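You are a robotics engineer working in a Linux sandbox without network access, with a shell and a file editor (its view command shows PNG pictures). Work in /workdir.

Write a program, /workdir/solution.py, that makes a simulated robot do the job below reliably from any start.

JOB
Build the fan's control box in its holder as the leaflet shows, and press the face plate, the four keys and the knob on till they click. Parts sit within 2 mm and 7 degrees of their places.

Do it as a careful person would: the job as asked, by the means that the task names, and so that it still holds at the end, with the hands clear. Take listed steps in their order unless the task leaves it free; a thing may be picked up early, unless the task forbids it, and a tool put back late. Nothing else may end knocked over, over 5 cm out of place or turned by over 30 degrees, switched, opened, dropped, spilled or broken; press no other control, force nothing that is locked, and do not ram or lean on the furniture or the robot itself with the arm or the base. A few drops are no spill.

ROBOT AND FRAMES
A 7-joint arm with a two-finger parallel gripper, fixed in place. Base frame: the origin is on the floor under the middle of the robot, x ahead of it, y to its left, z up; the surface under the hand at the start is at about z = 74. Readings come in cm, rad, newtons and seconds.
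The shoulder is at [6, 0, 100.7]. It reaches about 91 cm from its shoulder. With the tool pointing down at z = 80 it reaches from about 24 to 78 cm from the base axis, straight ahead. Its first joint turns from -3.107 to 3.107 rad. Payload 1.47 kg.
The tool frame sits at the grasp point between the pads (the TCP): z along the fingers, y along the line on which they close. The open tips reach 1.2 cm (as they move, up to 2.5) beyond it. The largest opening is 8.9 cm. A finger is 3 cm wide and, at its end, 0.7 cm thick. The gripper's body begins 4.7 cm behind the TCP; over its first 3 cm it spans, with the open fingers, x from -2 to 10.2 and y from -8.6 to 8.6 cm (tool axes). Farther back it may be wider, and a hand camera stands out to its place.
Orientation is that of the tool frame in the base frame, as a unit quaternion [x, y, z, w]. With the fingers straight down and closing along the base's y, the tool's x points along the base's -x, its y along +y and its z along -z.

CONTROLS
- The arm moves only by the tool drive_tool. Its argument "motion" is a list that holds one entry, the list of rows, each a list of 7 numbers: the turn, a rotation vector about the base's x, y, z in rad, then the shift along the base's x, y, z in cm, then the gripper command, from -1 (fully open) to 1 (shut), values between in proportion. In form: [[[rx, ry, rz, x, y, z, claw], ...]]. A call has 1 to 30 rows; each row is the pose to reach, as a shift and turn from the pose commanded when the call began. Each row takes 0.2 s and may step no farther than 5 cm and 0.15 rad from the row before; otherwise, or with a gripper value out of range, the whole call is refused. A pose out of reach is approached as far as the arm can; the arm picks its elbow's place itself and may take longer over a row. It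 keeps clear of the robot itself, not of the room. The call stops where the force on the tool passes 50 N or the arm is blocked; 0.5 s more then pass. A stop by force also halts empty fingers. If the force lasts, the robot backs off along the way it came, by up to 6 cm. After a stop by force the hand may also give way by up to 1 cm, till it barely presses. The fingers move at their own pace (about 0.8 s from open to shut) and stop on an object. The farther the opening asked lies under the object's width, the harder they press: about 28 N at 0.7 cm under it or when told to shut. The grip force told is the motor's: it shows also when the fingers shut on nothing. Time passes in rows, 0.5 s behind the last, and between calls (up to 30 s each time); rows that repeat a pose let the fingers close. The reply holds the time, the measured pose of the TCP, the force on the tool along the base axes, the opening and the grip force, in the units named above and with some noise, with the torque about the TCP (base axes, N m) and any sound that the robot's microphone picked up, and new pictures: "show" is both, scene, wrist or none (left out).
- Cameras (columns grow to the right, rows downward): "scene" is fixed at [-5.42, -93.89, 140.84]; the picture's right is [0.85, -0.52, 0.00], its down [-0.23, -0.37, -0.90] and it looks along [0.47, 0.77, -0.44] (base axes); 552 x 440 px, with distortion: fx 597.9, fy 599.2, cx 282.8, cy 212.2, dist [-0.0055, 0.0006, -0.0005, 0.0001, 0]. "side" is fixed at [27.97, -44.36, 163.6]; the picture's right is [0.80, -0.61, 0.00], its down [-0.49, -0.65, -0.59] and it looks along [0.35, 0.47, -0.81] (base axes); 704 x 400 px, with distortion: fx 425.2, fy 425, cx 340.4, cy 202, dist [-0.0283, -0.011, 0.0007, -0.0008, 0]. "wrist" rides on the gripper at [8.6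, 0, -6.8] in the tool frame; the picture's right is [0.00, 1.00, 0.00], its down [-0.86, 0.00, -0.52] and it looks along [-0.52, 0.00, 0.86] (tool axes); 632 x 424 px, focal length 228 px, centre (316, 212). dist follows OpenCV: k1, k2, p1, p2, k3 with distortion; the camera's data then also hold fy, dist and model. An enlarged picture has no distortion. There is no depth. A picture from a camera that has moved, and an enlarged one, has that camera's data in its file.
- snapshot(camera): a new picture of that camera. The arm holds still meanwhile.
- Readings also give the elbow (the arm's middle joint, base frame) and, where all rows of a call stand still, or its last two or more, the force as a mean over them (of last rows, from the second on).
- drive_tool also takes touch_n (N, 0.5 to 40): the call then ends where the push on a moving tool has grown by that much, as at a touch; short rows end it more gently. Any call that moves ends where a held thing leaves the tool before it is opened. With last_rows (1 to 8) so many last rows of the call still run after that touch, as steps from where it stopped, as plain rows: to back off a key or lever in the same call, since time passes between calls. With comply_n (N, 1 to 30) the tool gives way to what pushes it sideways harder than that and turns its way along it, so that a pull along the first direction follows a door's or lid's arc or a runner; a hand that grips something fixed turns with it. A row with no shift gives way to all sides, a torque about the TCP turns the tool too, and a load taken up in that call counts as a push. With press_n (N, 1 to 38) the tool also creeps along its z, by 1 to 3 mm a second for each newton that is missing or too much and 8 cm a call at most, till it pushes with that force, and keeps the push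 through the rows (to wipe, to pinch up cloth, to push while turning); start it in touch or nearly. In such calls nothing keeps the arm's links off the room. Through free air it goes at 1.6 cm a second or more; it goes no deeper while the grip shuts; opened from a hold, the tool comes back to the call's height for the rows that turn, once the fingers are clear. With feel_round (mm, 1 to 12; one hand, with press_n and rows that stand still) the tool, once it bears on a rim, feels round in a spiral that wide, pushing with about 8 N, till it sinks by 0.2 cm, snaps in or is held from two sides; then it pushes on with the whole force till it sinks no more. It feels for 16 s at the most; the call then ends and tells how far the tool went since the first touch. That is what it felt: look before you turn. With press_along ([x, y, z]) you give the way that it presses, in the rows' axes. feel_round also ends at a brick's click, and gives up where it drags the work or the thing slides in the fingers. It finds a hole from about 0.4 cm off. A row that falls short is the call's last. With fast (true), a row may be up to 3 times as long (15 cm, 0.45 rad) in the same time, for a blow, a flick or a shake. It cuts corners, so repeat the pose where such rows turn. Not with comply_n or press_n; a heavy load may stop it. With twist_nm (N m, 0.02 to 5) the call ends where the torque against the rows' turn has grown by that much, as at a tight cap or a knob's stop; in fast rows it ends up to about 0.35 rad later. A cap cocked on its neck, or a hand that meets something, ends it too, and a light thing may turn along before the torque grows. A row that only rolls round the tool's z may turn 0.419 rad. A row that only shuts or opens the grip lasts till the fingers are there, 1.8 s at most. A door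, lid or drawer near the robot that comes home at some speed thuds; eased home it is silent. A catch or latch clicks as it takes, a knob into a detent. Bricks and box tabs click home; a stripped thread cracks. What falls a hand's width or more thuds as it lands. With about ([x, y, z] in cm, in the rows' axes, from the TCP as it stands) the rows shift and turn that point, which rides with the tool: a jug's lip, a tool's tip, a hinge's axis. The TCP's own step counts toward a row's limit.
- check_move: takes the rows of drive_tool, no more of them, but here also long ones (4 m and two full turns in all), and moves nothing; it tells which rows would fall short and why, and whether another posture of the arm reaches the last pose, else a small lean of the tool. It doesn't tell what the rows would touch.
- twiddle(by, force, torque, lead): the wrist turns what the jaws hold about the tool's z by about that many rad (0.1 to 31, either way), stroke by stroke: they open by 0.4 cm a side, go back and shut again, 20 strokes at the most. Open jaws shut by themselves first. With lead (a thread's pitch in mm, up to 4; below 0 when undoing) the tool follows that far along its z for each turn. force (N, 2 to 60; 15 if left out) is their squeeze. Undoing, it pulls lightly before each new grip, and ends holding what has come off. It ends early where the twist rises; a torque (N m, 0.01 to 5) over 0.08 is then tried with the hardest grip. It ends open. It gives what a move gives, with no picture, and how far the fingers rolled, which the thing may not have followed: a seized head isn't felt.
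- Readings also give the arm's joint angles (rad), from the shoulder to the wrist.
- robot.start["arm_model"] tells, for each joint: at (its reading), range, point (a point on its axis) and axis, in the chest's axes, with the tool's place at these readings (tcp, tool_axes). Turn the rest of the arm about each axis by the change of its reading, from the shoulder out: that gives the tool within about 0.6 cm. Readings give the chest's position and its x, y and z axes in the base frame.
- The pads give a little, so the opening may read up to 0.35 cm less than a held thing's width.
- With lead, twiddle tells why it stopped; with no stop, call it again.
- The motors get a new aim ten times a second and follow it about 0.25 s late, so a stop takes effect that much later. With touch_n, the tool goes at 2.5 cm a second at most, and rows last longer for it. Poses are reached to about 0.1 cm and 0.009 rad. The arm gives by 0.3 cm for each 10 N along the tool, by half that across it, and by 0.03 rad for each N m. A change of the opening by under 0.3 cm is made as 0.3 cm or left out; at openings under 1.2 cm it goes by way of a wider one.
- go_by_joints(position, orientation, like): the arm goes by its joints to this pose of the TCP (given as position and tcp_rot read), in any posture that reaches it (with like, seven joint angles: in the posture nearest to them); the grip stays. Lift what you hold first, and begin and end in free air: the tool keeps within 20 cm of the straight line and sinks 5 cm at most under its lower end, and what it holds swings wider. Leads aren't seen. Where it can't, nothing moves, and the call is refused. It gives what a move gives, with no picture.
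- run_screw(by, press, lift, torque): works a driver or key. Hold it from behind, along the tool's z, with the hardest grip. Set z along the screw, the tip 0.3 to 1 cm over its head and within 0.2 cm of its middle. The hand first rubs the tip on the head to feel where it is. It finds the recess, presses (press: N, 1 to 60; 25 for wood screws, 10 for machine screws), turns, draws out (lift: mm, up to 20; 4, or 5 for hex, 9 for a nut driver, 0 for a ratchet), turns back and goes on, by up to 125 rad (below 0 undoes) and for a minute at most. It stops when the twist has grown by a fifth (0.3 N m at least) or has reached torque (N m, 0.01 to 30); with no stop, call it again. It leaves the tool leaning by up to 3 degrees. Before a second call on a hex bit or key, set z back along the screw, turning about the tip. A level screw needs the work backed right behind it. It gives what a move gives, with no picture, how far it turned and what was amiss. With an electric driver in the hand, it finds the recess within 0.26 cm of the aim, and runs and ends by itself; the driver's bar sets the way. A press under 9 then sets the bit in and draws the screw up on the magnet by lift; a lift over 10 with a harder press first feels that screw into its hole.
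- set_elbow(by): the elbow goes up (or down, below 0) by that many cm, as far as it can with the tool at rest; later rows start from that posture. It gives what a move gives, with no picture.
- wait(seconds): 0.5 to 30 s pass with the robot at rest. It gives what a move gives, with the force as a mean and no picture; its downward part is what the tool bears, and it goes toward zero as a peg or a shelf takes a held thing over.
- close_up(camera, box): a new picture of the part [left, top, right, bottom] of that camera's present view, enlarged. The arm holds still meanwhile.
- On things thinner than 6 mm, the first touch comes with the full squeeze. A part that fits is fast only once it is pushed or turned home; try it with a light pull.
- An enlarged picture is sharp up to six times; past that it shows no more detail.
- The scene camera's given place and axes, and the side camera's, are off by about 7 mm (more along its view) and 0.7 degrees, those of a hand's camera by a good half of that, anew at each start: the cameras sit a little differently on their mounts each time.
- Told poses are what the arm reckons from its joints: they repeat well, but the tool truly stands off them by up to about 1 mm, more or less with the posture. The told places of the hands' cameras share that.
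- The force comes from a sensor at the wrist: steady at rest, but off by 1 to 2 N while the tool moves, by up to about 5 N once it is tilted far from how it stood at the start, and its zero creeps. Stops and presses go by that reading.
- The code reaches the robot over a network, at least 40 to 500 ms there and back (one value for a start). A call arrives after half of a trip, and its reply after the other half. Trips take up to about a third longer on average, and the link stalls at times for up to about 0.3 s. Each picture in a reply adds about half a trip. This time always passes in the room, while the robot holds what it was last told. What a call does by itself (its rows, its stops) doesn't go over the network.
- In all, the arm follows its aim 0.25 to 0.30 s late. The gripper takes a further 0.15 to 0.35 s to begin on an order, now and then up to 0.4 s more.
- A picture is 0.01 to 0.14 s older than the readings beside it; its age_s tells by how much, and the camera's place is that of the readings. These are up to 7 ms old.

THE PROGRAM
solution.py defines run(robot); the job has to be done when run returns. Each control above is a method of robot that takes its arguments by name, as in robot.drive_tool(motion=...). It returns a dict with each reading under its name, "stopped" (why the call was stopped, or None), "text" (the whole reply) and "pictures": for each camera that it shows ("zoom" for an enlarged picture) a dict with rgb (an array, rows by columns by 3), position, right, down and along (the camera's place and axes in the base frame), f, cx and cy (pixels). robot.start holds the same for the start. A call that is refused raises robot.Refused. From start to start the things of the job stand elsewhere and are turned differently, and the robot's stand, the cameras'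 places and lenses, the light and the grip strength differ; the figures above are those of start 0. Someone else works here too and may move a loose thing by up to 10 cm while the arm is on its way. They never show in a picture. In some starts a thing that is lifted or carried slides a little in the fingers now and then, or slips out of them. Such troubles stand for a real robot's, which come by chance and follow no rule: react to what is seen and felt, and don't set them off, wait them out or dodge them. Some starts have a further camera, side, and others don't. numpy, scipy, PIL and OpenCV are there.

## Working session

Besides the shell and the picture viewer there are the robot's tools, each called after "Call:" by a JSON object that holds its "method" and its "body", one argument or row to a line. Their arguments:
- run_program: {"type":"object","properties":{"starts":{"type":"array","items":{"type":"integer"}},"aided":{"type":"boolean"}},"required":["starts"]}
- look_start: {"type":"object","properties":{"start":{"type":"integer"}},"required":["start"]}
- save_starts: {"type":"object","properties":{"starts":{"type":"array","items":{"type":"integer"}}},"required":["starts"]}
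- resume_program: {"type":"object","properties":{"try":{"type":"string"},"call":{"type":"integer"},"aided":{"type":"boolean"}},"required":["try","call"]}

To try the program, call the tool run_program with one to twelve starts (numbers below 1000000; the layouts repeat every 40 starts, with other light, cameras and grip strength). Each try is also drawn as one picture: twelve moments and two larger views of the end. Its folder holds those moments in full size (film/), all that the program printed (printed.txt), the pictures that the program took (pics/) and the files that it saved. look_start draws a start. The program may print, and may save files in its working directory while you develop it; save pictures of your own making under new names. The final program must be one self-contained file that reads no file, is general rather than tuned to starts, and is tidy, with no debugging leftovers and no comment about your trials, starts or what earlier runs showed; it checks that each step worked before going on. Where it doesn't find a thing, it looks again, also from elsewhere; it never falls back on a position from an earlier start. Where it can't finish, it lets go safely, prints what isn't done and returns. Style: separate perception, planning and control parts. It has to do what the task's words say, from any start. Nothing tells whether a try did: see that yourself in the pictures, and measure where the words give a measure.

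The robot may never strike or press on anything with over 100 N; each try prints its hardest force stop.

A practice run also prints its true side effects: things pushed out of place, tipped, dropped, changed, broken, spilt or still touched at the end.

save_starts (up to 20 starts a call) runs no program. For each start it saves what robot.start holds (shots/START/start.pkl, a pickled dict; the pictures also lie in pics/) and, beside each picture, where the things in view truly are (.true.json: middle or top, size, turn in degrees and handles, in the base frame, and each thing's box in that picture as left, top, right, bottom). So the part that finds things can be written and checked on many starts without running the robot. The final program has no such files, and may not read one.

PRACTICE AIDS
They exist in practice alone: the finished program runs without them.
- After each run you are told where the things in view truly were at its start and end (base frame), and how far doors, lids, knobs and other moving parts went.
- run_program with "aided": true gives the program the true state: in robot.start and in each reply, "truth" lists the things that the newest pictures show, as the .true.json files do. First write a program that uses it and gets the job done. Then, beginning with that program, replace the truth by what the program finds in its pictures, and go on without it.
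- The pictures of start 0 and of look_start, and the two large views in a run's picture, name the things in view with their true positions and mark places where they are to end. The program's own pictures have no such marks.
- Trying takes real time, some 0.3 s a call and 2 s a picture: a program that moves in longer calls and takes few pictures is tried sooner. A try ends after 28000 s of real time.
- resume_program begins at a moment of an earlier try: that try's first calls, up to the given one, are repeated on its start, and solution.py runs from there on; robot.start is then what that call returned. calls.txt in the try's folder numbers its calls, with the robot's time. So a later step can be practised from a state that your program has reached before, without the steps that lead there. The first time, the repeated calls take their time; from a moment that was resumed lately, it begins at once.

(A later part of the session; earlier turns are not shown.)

```bash
cd /workdir && cat src/20_fitting.py src/30_survey.py
```

```text
# ======================================================================================
# Perception: pictures, and fitting the models to their edges
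# ======================================================================================

class View:
    """A picture of the wrist camera.  mount is how the camera sits off its told place."""

    def __init__(self, picture, tool, gap, mount):
        self.rgb = np.asarray(picture['rgb'])
        self.f = picture['f']
        self.centre = np.array([picture['cx'], picture['cy']])
        self.size = np.array(self.rgb.shape[1::-1])
        self.told = shift(*picture['position'])
        axes = np.column_stack([picture['right'], picture['down'], picture['along']])
        self.told[:3, :3] = Rotation.from_matrix(axes).as_matrix()
        self.tool = tool
        self.hand = hand_shape(round(gap, 1))
        self.mount = mount
        self.cache = {}

    @property
    def camera(self):
        return self.told @ self.mount

    def in_hand(self):
        """The same picture, with the tool frame as its world."""
        view = copy.copy(self)
        view.told, view.tool = inv(self.tool) @ self.told, np.eye(4)
        return view

    def pixels(self, points):
        """Where points given in the camera's frame show."""
        return self.centre + self.f * points[..., :2] / np.maximum(points[..., 2:], 0.5)

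    def project(self, points):
        return self.pixels(apply(inv(self.camera), points))

    def pixel_size(self, point):
        return apply(inv(self.camera), point)[2] / self.f

    def gradients(self, blur):
        if blur not in self.cache:
            tone = cv2.GaussianBlur(np.sqrt(self.rgb.astype(np.float32) + 4), (0, 0), blur)
            gain = blur / 8
            self.cache[blur] = cv2.Sobel(tone, -1, 1, 0, scale=gain), cv2.Sobel(tone, -1, 0, 1, scale=gain)
        return self.cache[blur]

    def edge_maps(self, scale):
        """For eight directions, how clearly each pixel of the shrunk picture lies on such an edge."""
        if ('maps', scale) not in self.cache:
            small = cv2.resize(np.sqrt(self.rgb.astype(np.float32) + 4), None, fx=1 / scale, fy=1 / scale,
                               interpolation=cv2.INTER_AREA)
            small = cv2.GaussianBlur(small, (0, 0), 0.8)
            gx, gy = cv2.Sobel(small, -1, 1, 0, scale=1 / 8), cv2.Sobel(small, -1, 0, 1, scale=1 / 8)
            across = [np.linalg.norm(gx * np.float32(np.cos(a)) + gy * np.float32(np.sin(a)), axis=2)
                      for a in np.arange(8) * np.pi / 8]
            maps = [np.maximum(across[k] - across[(k + 4) % 8], 0) for k in range(8)]
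            self.cache['maps', scale] = np.array([m / (m + 0.25) for m in maps])
        return self.cache['maps', scale]


def visible_edges(view, shape, pose, others=(), spacing=5.0):
    """Points along the shape's visible edges: in its frame, in the picture, their edges' normals and numbers."""
    to_camera = inv(view.camera) @ pose
    eye = inv(to_camera)[:3, 3]
    edges = shape.edges(eye)
    ends = view.pixels(apply(to_camera, edges))
    run = ends[:, 1] - ends[:, 0]
    length = np.linalg.norm(run, axis=1) + 1e-9
    total = np.cumsum(np.minimum(length, 1500))
    marks = np.arange(spacing / 2, total[-1], spacing)
    which = np.searchsorted(total, marks)
    part = ((total[which] - marks) / np.minimum(length, 1500)[which])[:, None]
    points = edges[which, 0] * part + edges[which, 1] * (1 - part)
    normals = run[which][:, ::-1] * (-1, 1) / length[which, None]
    spots = view.pixels(apply(to_camera, points))
    keep = np.flatnonzero(((spots > 4) & (spots < view.size - 5)).all(1))
    keep = keep[~shape.hides(eye, points[keep])]
    if shape is not view.hand:
        others = [(view.hand, view.tool), *others]
    for other, where in others:
        to_other = inv(where) @ pose
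        keep = keep[~other.hides(apply(to_other, eye), apply(to_other, points[keep]))]
    return points[keep], spots[keep], normals[keep], which[keep]


@dataclass
class Matches:
    """Model points of one view, with the picture's edges found next to them."""
    view: View
    points: np.ndarray
    spots: np.ndarray
    normals: np.ndarray
    weights: np.ndarray
    tried: int

    def misses(self, to_camera):
        return ((self.view.pixels(apply(to_camera, self.points)) - self.spots) * self.normals).sum(1)


def match_edges(view, shape, pose, others, radius):
    """Looks across each visible model edge, radius pixels either way, for the picture's edge."""
    points, spots, normals, edges = visible_edges(view, shape, pose, others)
    if len(points) == 0:
        return Matches(view, points, spots, normals, np.zeros(0), 0)
    steps = np.arange(-radius - 1, radius + 2)
    grid = (spots[:, None] + steps[:, None] * normals[:, None]).astype(np.float32)
    gx, gy = (cv2.remap(g, grid, None, cv2.INTER_LINEAR) for g in view.gradients(1.1))
    nx, ny = normals[:, 0, None, None], normals[:, 1, None, None]
    across = np.linalg.norm(gx * nx + gy * ny, axis=2)
    along = np.linalg.norm(gx * ny - gy * nx, axis=2)[:, 1:-1]
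    here = across[:, 1:-1]
    peaks = (here >= across[:, :-2]) & (here > across[:, 2:]) & (here > 0.07) & (here > 1.5 * along)
    merit = peaks * np.sqrt(here) * np.exp(-2 * (steps[1:-1] / (radius + 1)) ** 2)
    rows, best = np.arange(len(points)), merit.argmax(1)
    left, top, right = (across[rows, best + k] for k in range(3))
    offset = steps[best + 1] + 0.5 * (left - right) / np.minimum(left - 2 * top + right, -1e-9)
    found = merit[rows, best] > 0
    # The points of an edge share their errors, so each edge counts as about one measurement.
    noise = 0.4 + 0.012 / view.pixel_size(apply(pose, shape.middle))
    weights = np.minimum(top / 0.3, 1) * min(1.5 * len(set(edges)), 30) / len(points) / noise ** 2
    return Matches(view, points[found], (spots + offset[:, None] * normals)[found], normals[found],
                   weights[found], len(points))


def solve(misses, weights, start, sigma, tolerance):
    """Robust least squares for misses(x), with x expected within sigma of zero."""
    base = misses(start)
    slopes = np.column_stack([(misses(start + 1e-5 * axis) - base) / 1e-5 for axis in np.eye(len(start))])
    prior = 1 / np.square(sigma)
    step = np.zeros(len(start))
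    for round_ in range(7):
        width = tolerance * (2 if round_ < 2 else 1)
        trust = weights / (1 + ((base + slopes @ step) / width) ** 2) ** 2
        step = -np.linalg.solve(slopes.T @ (slopes * trust[:, None]) + np.diag(prior),
                                slopes.T @ (trust * base) + prior * start)
    return start + step


@dataclass
class Fit:
    pose: np.ndarray
    support: float      # the share of the model's edges that the pictures confirm, in the worst view
    strength: float     # the same over all views, with faint edges counting less


def assess(shape, pose, views, others=()):
    shares, strengths = [], []
    for view in views:
        allowed = 1.0 + 0.02 / view.pixel_size(apply(pose, shape.middle))
        found = match_edges(view, shape, pose, others, int(allowed) + 2)
        if found.tried >= 12:
            close = np.abs(found.misses(inv(view.camera) @ pose)) < allowed
            shares.append(close.sum() / found.tried)
            strengths.append(found.weights[close].sum() / found.weights.max(initial=1e-9) / found.tried)
    return Fit(pose, min(shares, default=0.0), np.mean(strengths or [0.0]))


def refine(shape, pose, views, sigma, others=(), reach=0.15, expected=None):
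    """Fits the pose to the edges within reach (cm) of it; sigma is its spread about the expected pose."""
    expected = pose if expected is None else expected
    state = np.r_[apply(pose, shape.middle) - apply(expected, shape.middle), rotation_of(pose @ inv(expected))]
    for share in (1, 0.7, 0.5, 0.3, 0.2, 0.15):
        radii = [int(np.clip(share * reach / view.pixel_size(apply(pose, shape.middle)), 3, 30)) for view in views]
        found = [match_edges(view, shape, pose, others, radius) for view, radius in zip(views, radii)]
        if sum(len(m.points) for m in found) < 8:
            break
        to_cameras = [inv(view.camera) for view in views]

        def misses(x):
            moved = nudged(expected, x, shape.middle)
            return np.concatenate([m.misses(to_camera @ moved) for m, to_camera in zip(found, to_cameras)])

        tolerance = np.concatenate([np.full(len(m.points), 0.4 * radius) for m, radius in zip(found, radii)])
        state = solve(misses, np.concatenate([m.weights for m in found]), state, sigma, tolerance)
        pose = nudged(expected, state, shape.middle)
    return assess(shape, pose, views, others)


def scan(shape, poses, views, span, others=(), step=0.07, axes=(0, 1)):
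    """Slides each pose over a square of +-span along two axes; gives the best of each, best first."""
    line = np.arange(-round(span / step), round(span / step) + 1) * step
    moves = np.stack(np.meshgrid(line, line), -1).reshape(-1, 2)
    directions = np.eye(3)[list(axes)]
    scales = [max(1, int(round(step / view.pixel_size(apply(poses[0], shape.middle))))) for view in views]
    ranked = []
    for pose in poses:
        total, count = np.zeros(len(moves)), 0
        for view, scale in zip(views, scales):
            points, spots, normals, _ = visible_edges(view, shape, pose, others, 3.0 * scale)
            if len(points) < 8:
                continue
            thin = slice(None, None, max(1, len(points) // 120))
            world, spots, normals = apply(pose, points[thin]), spots[thin], normals[thin]
            slopes = np.stack([(view.project(world + 0.1 * d) - spots) / 0.1 for d in directions], 1)
            maps = view.edge_maps(scale)
            at = ((spots[:, None] + 0.5 + moves @ slopes) / scale).astype(np.int32)
            bins = np.round(np.arctan2(normals[:, 1], normals[:, 0]) / (np.pi / 8)).astype(int) % 8
            total += maps[bins[:, None], np.clip(at[..., 1], 0, maps.shape[1] - 1),
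                          np.clip(at[..., 0], 0, maps.shape[2] - 1)].mean(0)
            count += 1
        best = total.argmax()
        ranked.append((total[best] / max(count, 1), shift(*(moves[best] @ directions)) @ pose))
    ranked.sort(key=lambda entry: -entry[0])
    return [pose for _, pose in ranked]


# How far a pose may be off what is expected: shifts along x, y, z, then turns about them.
FLAT = np.array([1, 1, 0.003, 0.0005, 0.0005, 0.3])         # it rests squarely at a known height
LEVEL = np.array([1, 1, 0.04, 0.001, 0.001, 0.3])           # the same, allowing for the arm's own error
FREE = np.array([1, 1, 0.3, 0.1, 0.1, 0.3])                 # it may lean on something
GRIPPED = np.array([0.08, 0.04, 0.003, 0.002, 0.002, 0.005])  # in the tool frame: just grasped
SLID = np.array([0.15, 0.03, 0.15, 0.003, 0.04, 0.005])      # in the tool frame: it may have slid


def calibrate(holder_views, holder_poses, hand_views):
    """The camera's mount and the holder's pose that agree best with all views of holder and fingers."""
    holder = SHAPES['holder']
    first = holder_poses[0]
    start = place(*first[:3, 3], yaw_of(first))
    sigma = np.array([0.4, 0.4, 0.4, 0.008, 0.008, 0.008, 2, 2, 0.5, 0.001, 0.001, 0.1])
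    state = np.zeros(12)

    def unpack(x):
        return shift(*x[:3]) @ turn(*x[3:6]), nudged(start, x[6:], holder.middle)

    def misses(x):
        mount, pose = unpack(x)
        return np.concatenate([m.misses(inv(m.view.told @ mount) @ pose) for m in on_holder]
                              + [m.misses(inv(m.view.told @ mount)) for m in on_hand])

    on_holder = [match_edges(view, holder, pose, (), 3) for view, pose in zip(holder_views, holder_poses)]
    on_hand = []
    for tolerance in (30, 10, 3, 1.5):
        state = solve(misses, np.concatenate([m.weights for m in on_holder]), state, sigma, tolerance)
    for radius in (8, 5, 3, 3):
        mount, pose = unpack(state)
        for view in holder_views + hand_views:
            view.mount = mount
        on_holder = [match_edges(view, holder, pose, (), 3) for view in holder_views]
        on_hand = [match_edges(view.in_hand(), view.hand, np.eye(4), (), radius) for view in hand_views]
        state = solve(misses, np.concatenate([m.weights for m in on_holder + on_hand]), state, sigma, 0.4 * radius)
    return unpack(state)


# ======================================================================================
# Perception: finding the things on the table by their colour and size
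# ======================================================================================

def chroma(rgb):
    """Per pixel: red and blue against green (as logarithms), and the brightness."""
    smooth = cv2.GaussianBlur(rgb.astype(np.float32), (0, 0), 0.8) + 3
    logs = np.log(smooth)
    return logs[..., 0] - logs[..., 1], logs[..., 2] - logs[..., 1], smooth.max(2)


def table_colour(views):
    """The chroma of the green table top, which serves as the white balance."""
    red, blue, bright = np.concatenate([np.reshape(chroma(view.rgb[::3, ::3]), (3, -1)) for view in views], 1)
    green = (red < -0.06) & (blue < -0.05) & (blue > -0.45) & (bright > 50)
    return np.median(red[green]), np.median(blue[green])


def tints(view, table):
    """For each material, how much each pixel looks like it (0 to 1)."""
    red, blue, bright = chroma(view.rgb)
    red, blue = red - table[0], blue - table[1]

    def near(r, b, inner, outer):
        return ramp(np.hypot(red - r, blue - b), outer, inner)

    green = near(0, 0, 0.08, 0.15)
    lit = bright[green > 0.9]
    level = np.percentile(lit, 60) if len(lit) > 2000 else 125.0
    backdrop = cv2.resize(np.where(green > 0.5, bright, np.minimum(bright, level)), None, fx=0.25, fy=0.25)
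    backdrop = cv2.resize(cv2.medianBlur(backdrop.clip(0, 255).astype(np.uint8), 15), tuple(view.size))
    grey = near(0.18, 0.16, 0.09, 0.15)
    black = np.maximum(ramp(bright / np.maximum(backdrop, 0.4 * level), 0.7, 0.5),
                       grey * ramp(bright / level, 0.85, 0.65)) * near(0.1, 0.1, 0.25, 0.35)
    light = ramp(bright / level, 0.3, 0.5)
    return {
        'table': green * (1 - black),
        'black': black,
        'metal': np.maximum(grey, black),
        'steel': grey * light,
        'white': near(0.19, 0.15, 0.1, 0.16) * ramp(bright / np.maximum(backdrop, 1), 0.9, 1.25),
        'cream': near(0.24, 0.03, 0.08, 0.14) * light,
        'paper': near(0.22, 0.08, 0.12, 0.18) * light,
        'grey': near(0.1, 0.24, 0.07, 0.14) * light,
        'wood': near(0.4, -0.17, 0.12, 0.2),
        'rack': ramp(red, 0.15, 0.25) * ramp(blue, -0.02, -0.1),
        'red': ramp(red, 0.45, 0.7) * ramp(blue, -0.2, -0.05),
        'orange': ramp(red, 0.45, 0.6) * ramp(blue, -0.15, -0.3),
        'yellow': ramp(blue, -0.25, -0.4) * ramp(red, 0.55, 0.42),
        'blue': ramp(blue - red, 0.3, 0.5) * ramp(blue, 0.25, 0.4),
    }


def cover(mask, view, points):
    """Clears the mask where the convex hull of the points shows."""
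    local = apply(inv(view.camera), points)
    if (local[:, 2] > 0.5).sum() >= 3:
        spots = np.clip(view.pixels(local[local[:, 2] > 0.5]), -5000, 5000)
        cv2.fillConvexPoly(mask, cv2.convexHull(spots.astype(np.int32)), 0)


class Survey:
    """Maps of the table from above, merged from several views, and the search for things in them."""

    CELL = 0.25
    XS, YS = np.arange(16, 104, CELL), np.arange(-64, 76, CELL)

    def __init__(self, views, table, table_z, leaflet=None):
        self.views, self.table_z = views, table_z
        self.tints = [tints(view, table) for view in views]
        self.masks = [self.open_part(view, leaflet) for view in views]
        self.grid = np.stack(np.meshgrid(self.XS, self.YS, [0.0], indexing='ij'), -1)[:, :, 0]
        self.layers, self.lookups = {}, {}
        self.free = self.table_top()
        if leaflet is not None:
            self.claim(SHAPES['leaflet'], leaflet, 0.8)

    @staticmethod
    def open_part(view, leaflet):
        mask = np.ones(view.rgb.shape[:2], np.float32)
        for low, high in view.hand.bounds[:10]:
            cover(mask, view, apply(view.tool, corners(low - 0.25, high + 0.25)))
        cover(mask, view, apply(view.tool, corners((-2, -9, -5.5), (2.2, 9, -4.0))))
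        if leaflet is not None:
            face = [(x, 0.51 * z, z) for x in (-21.8, 21.8) for z in np.linspace(0, 26.5, 12)]
            cover(mask, view, apply(leaflet, face + [(x, 16, 0) for x in (-21.8, 21.8)]))
        return mask

    def lookup(self, height):
        """For each view: where the map's cells show at that height, and how much the view counts there."""
        if height not in self.lookups:
            points = self.grid + (self.table_z + height) * UP
            entries = []
            for view, mask in zip(self.views, self.masks):
                spots = view.project(points).astype(np.float32)
                rays = points - view.camera[:3, 3]
                steep = (rays[..., 2] ** 2 / (rays ** 2).sum(-1)) ** 2
                entries.append((spots, cv2.remap(mask, spots, None, cv2.INTER_LINEAR) * steep.astype(np.float32)))
            self.lookups[height] = entries
        return self.lookups[height]

    def layer(self, tint, height):
        if (tint, height) not in self.layers:
            entries = self.lookup(height)
            total = sum(weight * cv2.remap(maps[tint].astype(np.float32), spots, None, cv2.INTER_LINEAR)
                        for maps, (spots, weight) in zip(self.tints, entries))
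            self.layers[tint, height] = total / (sum(weight for _, weight in entries) + 0.01)
        return self.layers[tint, height]

    def table_top(self):
        """The cells that lie well inside the green table top."""
        green = (cv2.GaussianBlur(self.layer('table', 0), (0, 0), 0.5 / self.CELL) > 0.6).astype(np.uint8)
        green = cv2.morphologyEx(green, cv2.MORPH_OPEN, np.ones((9, 9), np.uint8))
        outlines = cv2.findContours(green, cv2.RETR_EXTERNAL, cv2.CHAIN_APPROX_SIMPLE)[0]
        large = [outline for outline in outlines if cv2.contourArea(outline) * self.CELL ** 2 > 150]
        top = np.zeros(green.shape, np.float32)
        if large:
            cv2.fillConvexPoly(top, cv2.convexHull(np.concatenate(large)), 1)
        return cv2.erode(top, np.ones((11, 11), np.uint8))

    def mean_over(self, layer, length, width, yaw, band=None):
        """The layer's mean over a rectangle (a disc if yaw is None), or over a band round it."""
        half = int((np.hypot(length, width) / 2 + (band[1] if band else 0) * 1.5) / self.CELL) + 1
        x, y = np.mgrid[-half:half + 1, -half:half + 1] * self.CELL
        if yaw is None:
            beyond = np.hypot(x, y) - length / 2
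        else:
            c, s = np.cos(yaw), np.sin(yaw)
            beyond = np.maximum(np.abs(x * c + y * s) - length / 2, np.abs(y * c - x * s) - width / 2)
        kernel = (beyond > band[0]) & (beyond <= band[1]) if band else ramp(beyond, self.CELL / 2, -self.CELL / 2)
        return cv2.filter2D(layer, -1, (kernel / kernel.sum()).astype(np.float32))

    def peaks(self, scores, yaws, count, least, apart=(1.5, 1.5)):
        """The best places in score maps, one map for each yaw: a list of (score, pose)."""
        best, which = np.max(scores, 0) * self.free, np.argmax(scores, 0)
        found = []
        while len(found) < count and best.max() > least:
            i, j = np.unravel_index(best.argmax(), best.shape)
            pose = place(self.XS[i], self.YS[j], self.table_z, yaws[which[i, j]] or 0.0)
            found.append((best[i, j], pose))
            best[(np.abs(apply(inv(pose), self.grid)[..., :2]) < apart).all(-1)] = 0
        return found

    def patches(self, tint, height, length, width=None, count=3, least=0.25):
        """Places of a rectangle (a disc without width) of one tint that ends where it should."""
        layer = self.layer(tint, height)
        yaws = [None] if width is None else list(np.arange(0, 180, 5 if length > 5 else 15) * DEG)
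        width = width or length
        scores = [self.mean_over(layer, length, width, yaw) - self.mean_over(layer, length, width, yaw, (0.4, 1.1))
                  for yaw in yaws]
        return self.peaks(scores, yaws, count, least, (max(length, 1.5), max(width, 1.5)))

    def posts(self, count):
        """Places of upright stems: black all the way up, and thin."""
        layers = [self.layer('black', height) for height in (1.3, 2.2, 3.2)]
        inside = np.mean([self.mean_over(layer, 0.7, 0.7, None) for layer in layers], 0)
        around = np.mean([self.mean_over(layer, 1.0, 1.0, None, (0.5, 1.1)) for layer in layers], 0)
        return self.peaks([inside - around], [None], count, 0.25)

    def leaflet(self):
        """The leaflet's pose, from its lower edge: paper behind it, none in front of it or beside it."""
        paper = self.layer('paper', 0)
        yaws = list(np.arange(-150, -29, 3) * DEG)
        scores = []
        for yaw in yaws:
            strip = self.mean_over(paper, 42, 2, yaw)
            behind = np.array([-np.sin(yaw), np.cos(yaw)]) / self.CELL
            front, back = (cv2.warpAffine(strip, np.float32([[1, 0, k * behind[1]], [0, 1, k * behind[0]]]),
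                                          strip.shape[::-1]) for k in (1.2, -1.2))
            scores.append(back - front)
        found = self.peaks(scores, yaws, 1, 0.35)
        return found[0][1] if found else None

    def footprint(self, shape, pose, margin):
        local = apply(inv(pose), self.grid + apply(pose, shape.middle)[2] * UP)
        return ((local > shape.low - margin) & (local < shape.high + margin)).all(-1)

    def claim(self, shape, pose, margin=0.3):
        """Rules out a thing's footprint for the searches that follow."""
        self.free[self.footprint(shape, pose, margin)] = 0

    def candidates(self, thing):
        """Likely places of a thing that stands the right way up, best first."""
        length, width, height = thing.shape.size
        if thing.kind == 'stem':
            return self.posts(7)
        if thing.kind == 'lamp':
            return self.patches('orange', 2.8, 0.8, least=0.15)
        if thing.kind == 'key':
            return self.patches(thing.tint, 1.3, 2.2)
        if thing.symmetry == 0:
            return self.patches('metal', 2.2 if thing.kind == 'timer' else 1.3, length)
        return self.patches(thing.tint, 0.6 if height < 1 else 1.3, length, width, least=0.2)
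```

```bash
cd /workdir && cat src/35_recognising.py src/40_planning.py
```

```text
# ======================================================================================
# Perception: close looks
# ======================================================================================

def silhouette(view, shape, pose):
    """A mask of the pixels that show the shape, without those of the hand."""
    outside = np.ones(view.rgb.shape[:2], np.float32)
    for low, high in shape.bounds:
        inset = 0.05
        cover(outside, view, apply(pose, corners(low + inset, high - inset)))
    return (outside == 0) & (Survey.open_part(view, None) > 0)


def colour_fits(thing, pose, view, table):
    """Whether the picture shows the thing's colour where the pose puts it."""
    inside = silhouette(view, thing.shape, pose)
    if not inside.any():
        return False
    maps = tints(view, table)
    if thing.kind == 'key':
        # Glare washes out a key's top, but its rim keeps the colour.
        shares = {tint: maps[tint][inside].mean() for tint in ('red', 'yellow', 'blue')}
        shares['white'] = min(0.08, 0.5 * maps['white'][inside].mean())
        return max(shares, key=shares.get) == thing.tint and shares[thing.tint] > 0.05
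    return maps['table'][inside].mean() < 0.45


def turned_guesses(thing, guess):
    """The poses to try for a thing that the survey has placed roughly."""
    if thing.symmetry == 0:
        yaws = [0.0]
    elif thing.shape.size[0] < 5:
        yaws = np.arange(0, thing.symmetry, 7.5 * DEG)
    else:
        yaws = np.add.outer(np.arange(0, thing.symmetry - 0.1, np.pi), np.arange(-4, 5) * 1.5 * DEG).ravel()
    return [guess @ turn(z=yaw) for yaw in yaws]


def recognise(thing, guesses, view, others, span):
    """The best fit of the thing to one picture, from guesses that are good to within span."""
    fits = []
    for pose in scan(thing.shape, guesses, [view], span, others)[:4]:
        flat = refine(thing.shape, pose, [view], FLAT, others, 0.2)
        loose = refine(thing.shape, flat.pose, [view], FREE, others, 0.2)
        fits.append(loose if flat.support < 0.65 and loose.strength > flat.strength + 0.15 else flat)
    return max(fits, key=lambda fit: fit.strength)


def resting(pose, shape, heights):
    """The pose without its tilt, on the nearest of the heights."""
    x, y, z = apply(pose, shape.middle)
    return place(x, y, min(heights, key=lambda height: abs(height + shape.middle[2] - z)), yaw_of(pose))


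def pinpoint(thing, views, others, heights):
    """The exact pose from views that differ by a shift of the hand: at rest on one of the heights, or leaning."""
    shape = thing.shape
    ray = thing.centre - views[0].camera[:3, 3]
    start = scan(shape, [shift(*(ray / ray[2] * dz)) @ thing.pose for dz in np.arange(-5, 6) * 0.04],
                 views[1:], 0, others, 0.03)[0]
    loose = refine(shape, start, views, FREE, others, 0.15)
    rest = resting(loose.pose, shape, heights)
    flat = refine(shape, resting(loose.pose, shape, [loose.pose[2, 3]]), views, LEVEL, others, 0.1, rest)
    leaning = tilt_of(loose.pose) > 1.5 * DEG or abs(loose.pose[2, 3] - rest[2, 3]) > 0.25
    return loose if leaning and loose.strength > flat.strength + 0.05 else flat


def squared_up(thing, found, planned):
    """A grasped thing's pose in the tool frame, given that the fingers centre it and turn it flush."""
    middle = thing.shape.middle
    x, _, z = apply(found, middle) - apply(planned, middle)
    up = found[:3, 2], planned[:3, 2]
    pitch = wrap(np.arctan2(up[0][0], up[0][2]) - np.arctan2(up[1][0], up[1][2]))
    return nudged(planned, np.array([x, 0, z, 0, pitch, 0]), middle)


class Eyes:
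    """Takes the wrist camera's pictures."""

    def __init__(self, robot, arm):
        self.robot, self.arm = robot, arm
        self.mount = np.eye(4)
        self.frame = self.view(robot.start, 'wrist').in_hand()

    def view(self, reply, name):
        return View(reply['pictures'][name], self.arm.pose, self.arm.gap, self.mount)

    def wide(self):
        return self.view(self.robot.snapshot(camera='wrist'), 'wrist')

    def zoom(self, points, margin=0.5):
        """An enlarged picture that holds the points and margin (cm) round them."""
        local = apply(inv(self.arm.pose @ self.frame.told @ self.mount), points)
        spots, size = self.frame.pixels(local), self.frame.size
        border = margin * self.frame.f / max(local[:, 2].min(), 5)
        low, high = np.clip(spots.min(0) - border, 0, size), np.clip(spots.max(0) + border, 0, size)
        half = size / 2 * np.clip(((high - low) / size).max(), 1 / 6, 0.9)
        middle = np.clip((low + high) / 2, half, size - half)
        box = [int(round(value)) for value in (*(middle - half), *(middle + half))]
        return self.view(self.robot.close_up(camera='wrist', box=box), 'zoom')


# ======================================================================================
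# Planning
# ======================================================================================

SHOULDER = np.array([6.0, 0.0, 100.7])
CRUISE = 6.5        # height over the table of the lowest point of hand and load on their way
RAKE_GAP = 4.4


class Stuck(Exception):
    """Something can't be done."""


def bearing(point):
    return np.arctan2(point[1] - SHOULDER[1], point[0] - SHOULDER[0])


def lean_and_roll(pose):
    """A tool pose's lean (a level rotation vector) and its turn about the vertical.

    The roll is counted so that it passes no stop of the wrist: half a turn more than the tool's
    bearing has the camera on the side away from the robot."""
    axis = np.cross(-UP, pose[:3, 2])
    size = np.linalg.norm(axis)
    lean = axis / max(size, 1e-9) * np.arctan2(size, -pose[2, 2])
    middle = bearing(pose[:3, 3]) + np.pi
    return lean, middle + wrap(yaw_of(turn(*-lean) @ pose @ inv(TOOL_DOWN)) - middle)


def wrist_twist(pose):
    """How far the wrist is turned from the middle of its range."""
    return abs(lean_and_roll(pose)[1] - bearing(pose[:3, 3]) - np.pi)


def reachable(pose, twist=140 * DEG):
    flange = pose[:3, 3] - 24.7 * pose[:3, 2] - SHOULDER
    across = flange - (flange @ pose[:3, 2]) * pose[:3, 2]
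    wrist = flange - 7.6 * across / np.linalg.norm(across)
    return np.linalg.norm(wrist) < 64.0 and np.hypot(*flange[:2]) > 20 and wrist_twist(pose) <= twist


def between(start, end, step, roll=None, turn_step=0.13):
    """Tool poses from start (left out) to end, at most step apart; roll is the start's, if known."""
    (lean0, roll0), (lean1, roll1) = lean_and_roll(start), lean_and_roll(end)
    roll0 = roll0 if roll is None else roll
    way = end[:3, 3] - start[:3, 3]
    angle = abs(roll1 - roll0) + np.linalg.norm(lean1 - lean0)
    count = int(np.ceil(max(np.linalg.norm(way) / step, angle / turn_step, 1e-6)))
    return [shift(*(start[:3, 3] + t * way)) @ turn(*(lean0 + t * (lean1 - lean0)))
            @ turn(z=roll0 + t * (roll1 - roll0)) @ TOOL_DOWN for t in np.arange(1, count + 1) / count]


class Scene:
    """What is known to stand on the table."""

    def __init__(self, table_z):
        self.table_z = table_z
        self.things = []

    def the(self, kind):
        return next(thing for thing in self.things if thing.kind == kind)

    def standing(self, *but):
        return [thing for thing in self.things if thing.pose is not None and thing not in but]

    def rest_heights(self, thing):
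        """The heights at which a loose thing's underside may rest."""
        raised = {'bar': SHAPES['block'].size[2], 'contact': RACK_FLOOR, 'rail': RACK_FLOOR}
        return [self.table_z] + ([self.table_z + raised[thing.kind]] if thing.kind in raised else [])

    def hiding(self, thing, *but):
        """Shapes and poses of the things that may hide some of this one."""
        return [(other.shape, other.pose) for other in self.standing(thing, *but) if other.kind != 'leaflet'
                and np.linalg.norm(other.centre - thing.centre) < 6 + (other.shape.size[0] + thing.shape.size[0]) / 2]

    def clearance(self, points, *but):
        """The room between the points and the things, up to 2 cm; the leaflet gets a wider berth."""
        room = 2.0
        for thing in self.standing(*but):
            berth = 1.0 if thing.kind == 'leaflet' else 0.0 if thing.exact else 0.5
            local = apply(inv(thing.pose), points)
            local = local[((local > thing.shape.low - room - berth) & (local < thing.shape.high + room + berth)).all(1)]
            if len(local):
                room = min(room, thing.shape.distance(local).min() - berth)
        return room

    def hand_room(self, pose, gap, *but):
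        points = apply(pose, hand_shape(round(gap, 1)).body)
        return -1.0 if points[:, 2].min() < self.table_z else self.clearance(points, *but)


def plan_route(scene, start, end, bulk, load=None):
    """Poses that lead from start to end: up, across (round the leaflet if need be) and down.

    bulk holds points of the hand and its load in the tool frame."""
    def raised(pose, extra=0.0):
        lack = scene.table_z + CRUISE + extra - apply(pose, bulk)[:, 2].min()
        return shift(z=max(lack, 0)) @ pose

    def drawn_in(pose, by):
        return shift(-by * np.cos(bearing(pose[:3, 3])), -by * np.sin(bearing(pose[:3, 3]))) @ pose

    def free(route):
        for a, b in zip(route, route[1:]):
            for pose in between(a, b, 3.0, turn_step=0.25)[:-1]:
                points = apply(pose, bulk)
                if not reachable(pose, np.pi) or points[:, 2].min() < scene.table_z + CRUISE - 1.2:
                    return False
                if scene.clearance(points, load) < 0.3:
                    return False
        return True

    for extra in (0, 2, 5):
        first, last = raised(start, extra), raised(end, extra)
        for by_first, by_last in ((0, 0), (0, 10), (10, 0), (10, 10), (20, 20)):
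            route = [first, drawn_in(first, by_first), drawn_in(last, by_last), last]
            if free(route):
                return route + [end]
    raise Stuck('no free way was found for the hand')


def camera_pose(eye, roll, lean):
    """The tool pose that has the camera at eye, leaning so that the camera looks more downward."""
    pose = turn(z=roll) @ TOOL_DOWN @ turn(y=lean)
    return shift(*(eye - apply(pose, CAMERA_IN_TOOL[:3, 3]))) @ pose


def plan_look(scene, point, height, gap, twists=(0, -45, 45, -90, 90)):
    """A tool pose from which the camera looks down on the point, as steeply as can be."""
    outward = np.array([np.cos(bearing(point)), np.sin(bearing(point)), 0])
    for back in (0, 4, 8, 14):
        for lean in (12, 25, 38) if back < 8 else (38, 52):
            for twist in twists:
                eye = np.r_[point[:2], scene.table_z + height] - back * outward
                pose = camera_pose(eye, bearing(point) + np.pi + twist * DEG, lean * DEG)
                if reachable(pose) and scene.hand_room(pose, gap) > 1.0:
                    return pose
    raise Stuck('no place was found to look from')


@dataclass
class Step:
    """One part's way into the box."""
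    kind: str
    tint: str
    base: str           # the thing that it is lined up with
    seat: np.ndarray    # its place, in the frame of that thing
    entry: float        # how far above its place it first meets something
    grips: list         # (turn of the hand, x, y, height of the finger tips) in the seated part's frame
    snaps: bool = False


def leaflet_steps():
    """The steps as the leaflet shows them."""
    def across(offsets, tips):
        return [(yaw, x, 0, tips) for x in offsets for yaw in (0, np.pi)]

    steps = [Step('case', 'cream', 'holder', shift(z=HOLDER_FLOOR), 0.8, across((0, 1.5, -1.5, 3, -3), 0.92))]
    steps += [Step('stem', 'black', 'case', shift(x, 0, CASE_FLOOR), 1.2, [(0, 0, 0, 2.3)]) for x in STEM_X]
    steps += [Step('bar', 'steel', 'case', shift(-3, 0, CASE_TOP), 2.8, across((0, 1.2, -1.2, 2.4, -2.4), 0.04))]
    steps += [Step('contact', 'orange', 'case', shift(x, CONTACT_Y, CASE_FLOOR), 0.9, [(-np.pi / 2, 0, -1.15, 1.4)])
              for x in STEM_X[:3]]
    steps += [Step('rail', 'yellow', 'case', shift(-3, RAIL_Y, CASE_FLOOR), 0.6, [(0, 5.1, 0, 1.7), (np.pi, -5.1, 0, 1.7)]),
              Step('timer', 'metal', 'case', shift(TIMER_X, 0, CASE_FLOOR), 0.7, across((0,), 1.35)),
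              Step('lamp', 'orange', 'case', shift(LAMP_X, 0, CASE_FLOOR), 1.0, across((0.45,), 2.4)),
              Step('plate', 'grey', 'case', shift(z=CASE_TOP), 2.9, across((0, 1.5, -1.5, 3, -3), 0.4), True)]
    steps += [Step('key', tint, 'plate', shift(x, 0, 1.8), 1.0, [(0, -0.4, 0, 0.55)], True)
              for tint, x in zip(('blue', 'yellow', 'white', 'red'), STEM_X)]
    return steps + [Step('knob', 'black', 'plate', shift(TIMER_X, 0, 1.8), 1.1, across((0,), 0.4), True)]


@dataclass
class Grasp:
    tool: np.ndarray    # the tool's pose in the part's frame
    width: float
    opening: float
    seat_turn: float = 0.0    # by how much the part's frame is turned once it is seated


def width_across(thing, yaw):
    if thing.symmetry == 0:
        return thing.shape.size[0]
    return abs(np.sin(yaw)) * thing.shape.size[0] + abs(np.cos(yaw)) * thing.shape.size[1]


def like_turns(thing):
    """The turns about its z that leave a part as it was."""
    return np.arange(0, 2 * np.pi - 0.01, thing.symmetry or 15 * DEG)


def widest_opening(scene, thing, pose, width):
    """An opening with which the fingers get round the thing, and the room that they have then."""
    for spare in (1.4, 0.7):
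        room = scene.hand_room(pose, width + spare, thing)
        if room > 0.25:
            break
    return width + spare, room


def plan_grasp(scene, thing, step):
    """The best grasp that suits both where the thing stands and its seat, or None."""
    seat = scene.the(step.base).pose @ step.seat
    options = []
    for rank, (yaw, x, y, tips) in enumerate(step.grips):
        width = width_across(thing, yaw)
        tool = shift(x, y, tips + tip_reach(width)) @ turn(z=yaw) @ TOOL_DOWN
        if not reachable(seat @ tool):
            continue
        for like in like_turns(thing):
            pose = thing.pose @ turn(z=like) @ tool
            if reachable(pose) and reachable(shift(z=CRUISE) @ pose):
                opening, room = widest_opening(scene, thing, pose, width)
                if room > 0.1:
                    merit = min(room, 0.8) + 0.3 * (opening - width) - 0.03 * rank - 0.1 * wrist_twist(pose)
                    options.append((merit, Grasp(turn(z=like) @ tool, width, opening, -like)))
    return max(options, key=lambda option: option[0], default=(0, None))[1]


def plan_any_grasp(scene, thing):
    """The best grasp that will do to move the thing, with the hand leaning if need be, or None."""
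    length, _, height = thing.shape.size
    square = np.arange(4) * np.pi / 2
    options = []
    for yaw in np.arange(24) * 15 * DEG if length < 5 else square[::2]:
        width = width_across(thing, yaw)
        askew = np.abs(wrap(yaw, np.pi / 2)) if thing.symmetry else 0.0
        for lean in np.array([0, 15, 25, 35, 45]) * DEG:
            for station in [0.0] if length < 5 else np.array([0, -0.15, 0.15, -0.3, 0.3, -0.42, 0.42]) * length:
                for low, back in product({min(0.1 * height, 0.2), max(height - 2.4, 0.04), max(height - 1.3, 0.04)},
                                         (1.6, 1.0, 0.4, 2.6)):
                    covered = height - low - 0.1 - (back if length < 5 else 0.1) * np.tan(lean)
                    if covered < min(0.6, 0.5 * height):
                        continue
                    corner = shift(station, 0, low) @ turn(z=yaw) @ shift(x=back) @ TOOL_DOWN @ turn(y=lean)
                    merit = min(covered, 1.2) - 1.5 * lean - 2.5 * askew - 0.1 * abs(station) - 0.2 * abs(back - 1.3)
                    options.append((merit, corner @ shift(1.6, 0, -tip_reach(width)), width))
    options = [(merit - 0.1 * wrist_twist(thing.pose @ tool), tool, width) for merit, tool, width in options
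               if reachable(thing.pose @ tool) and reachable(shift(z=CRUISE) @ thing.pose @ tool)]
    options.sort(key=lambda option: -option[0])
    for least in (0.3, 0.1):
        for _, tool, width in options:
            opening, room = widest_opening(scene, thing, thing.pose @ tool, width)
            if room > least:
                return Grasp(tool, width, opening)
    return None


def plan_set_down(scene, thing, hold, near, gap):
    """Upright poses on free table, well within reach and nearest to a point first, for a thing held so."""
    spots = [SHOULDER[:2] + radius * np.array([np.cos(angle), np.sin(angle)])
             for radius in range(36, 66, 3) for angle in np.arange(-36, 50, 4) * DEG]
    outline = thing.shape.skin(1.0)
    for spot in sorted(spots, key=lambda spot: np.linalg.norm(spot - near[:2])):
        poses = [place(*spot, scene.table_z, yaw) for yaw in np.arange(12) * 30 * DEG]
        for pose in sorted(poses, key=lambda pose: wrist_twist(pose @ inv(hold)))[:3]:
            around = np.concatenate([apply(pose, outline + (x, y, 0)) for x in (-2, 2) for y in (-2, 2)])
            if (reachable(pose @ inv(hold)) and scene.clearance(around, thing) > 1.0
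                    and scene.hand_room(shift(z=0.1) @ pose @ inv(hold), gap, thing) > 1.0):
                yield pose
                break


def plan_rake(scene, thing):
    """For a long part out of reach: tool poses that set the fingers behind it and draw it nearer, or None."""
    outward = thing.pose[:3, 1] * np.sign(thing.pose[:3, 1] @ (thing.centre - SHOULDER))
    behind = np.r_[thing.centre[:2], scene.table_z + 0.15] + outward * (thing.shape.size[1] / 2 + 0.5)
    outline = apply(thing.pose, thing.shape.skin(1.0))
    way = next((way for way in range(8) if scene.clearance(outline - (way + 1) * outward, thing) < 0.5), 8)
    for lean in np.array([15, 25, 35, 45]) * DEG:
        corner = shift(*(behind + outward * thing.shape.size[2] * np.tan(lean)))
        pose = (corner @ turn(z=np.arctan2(outward[1], outward[0]) + np.pi) @ TOOL_DOWN @ turn(y=lean)
                @ shift(1.6, 0, -tip_reach(RAKE_GAP)))
        if way >= 2 and reachable(pose) and scene.hand_room(pose, RAKE_GAP, thing) > 0.2:
            return pose, shift(*(-(way + 0.5) * outward)) @ pose
    return None
```

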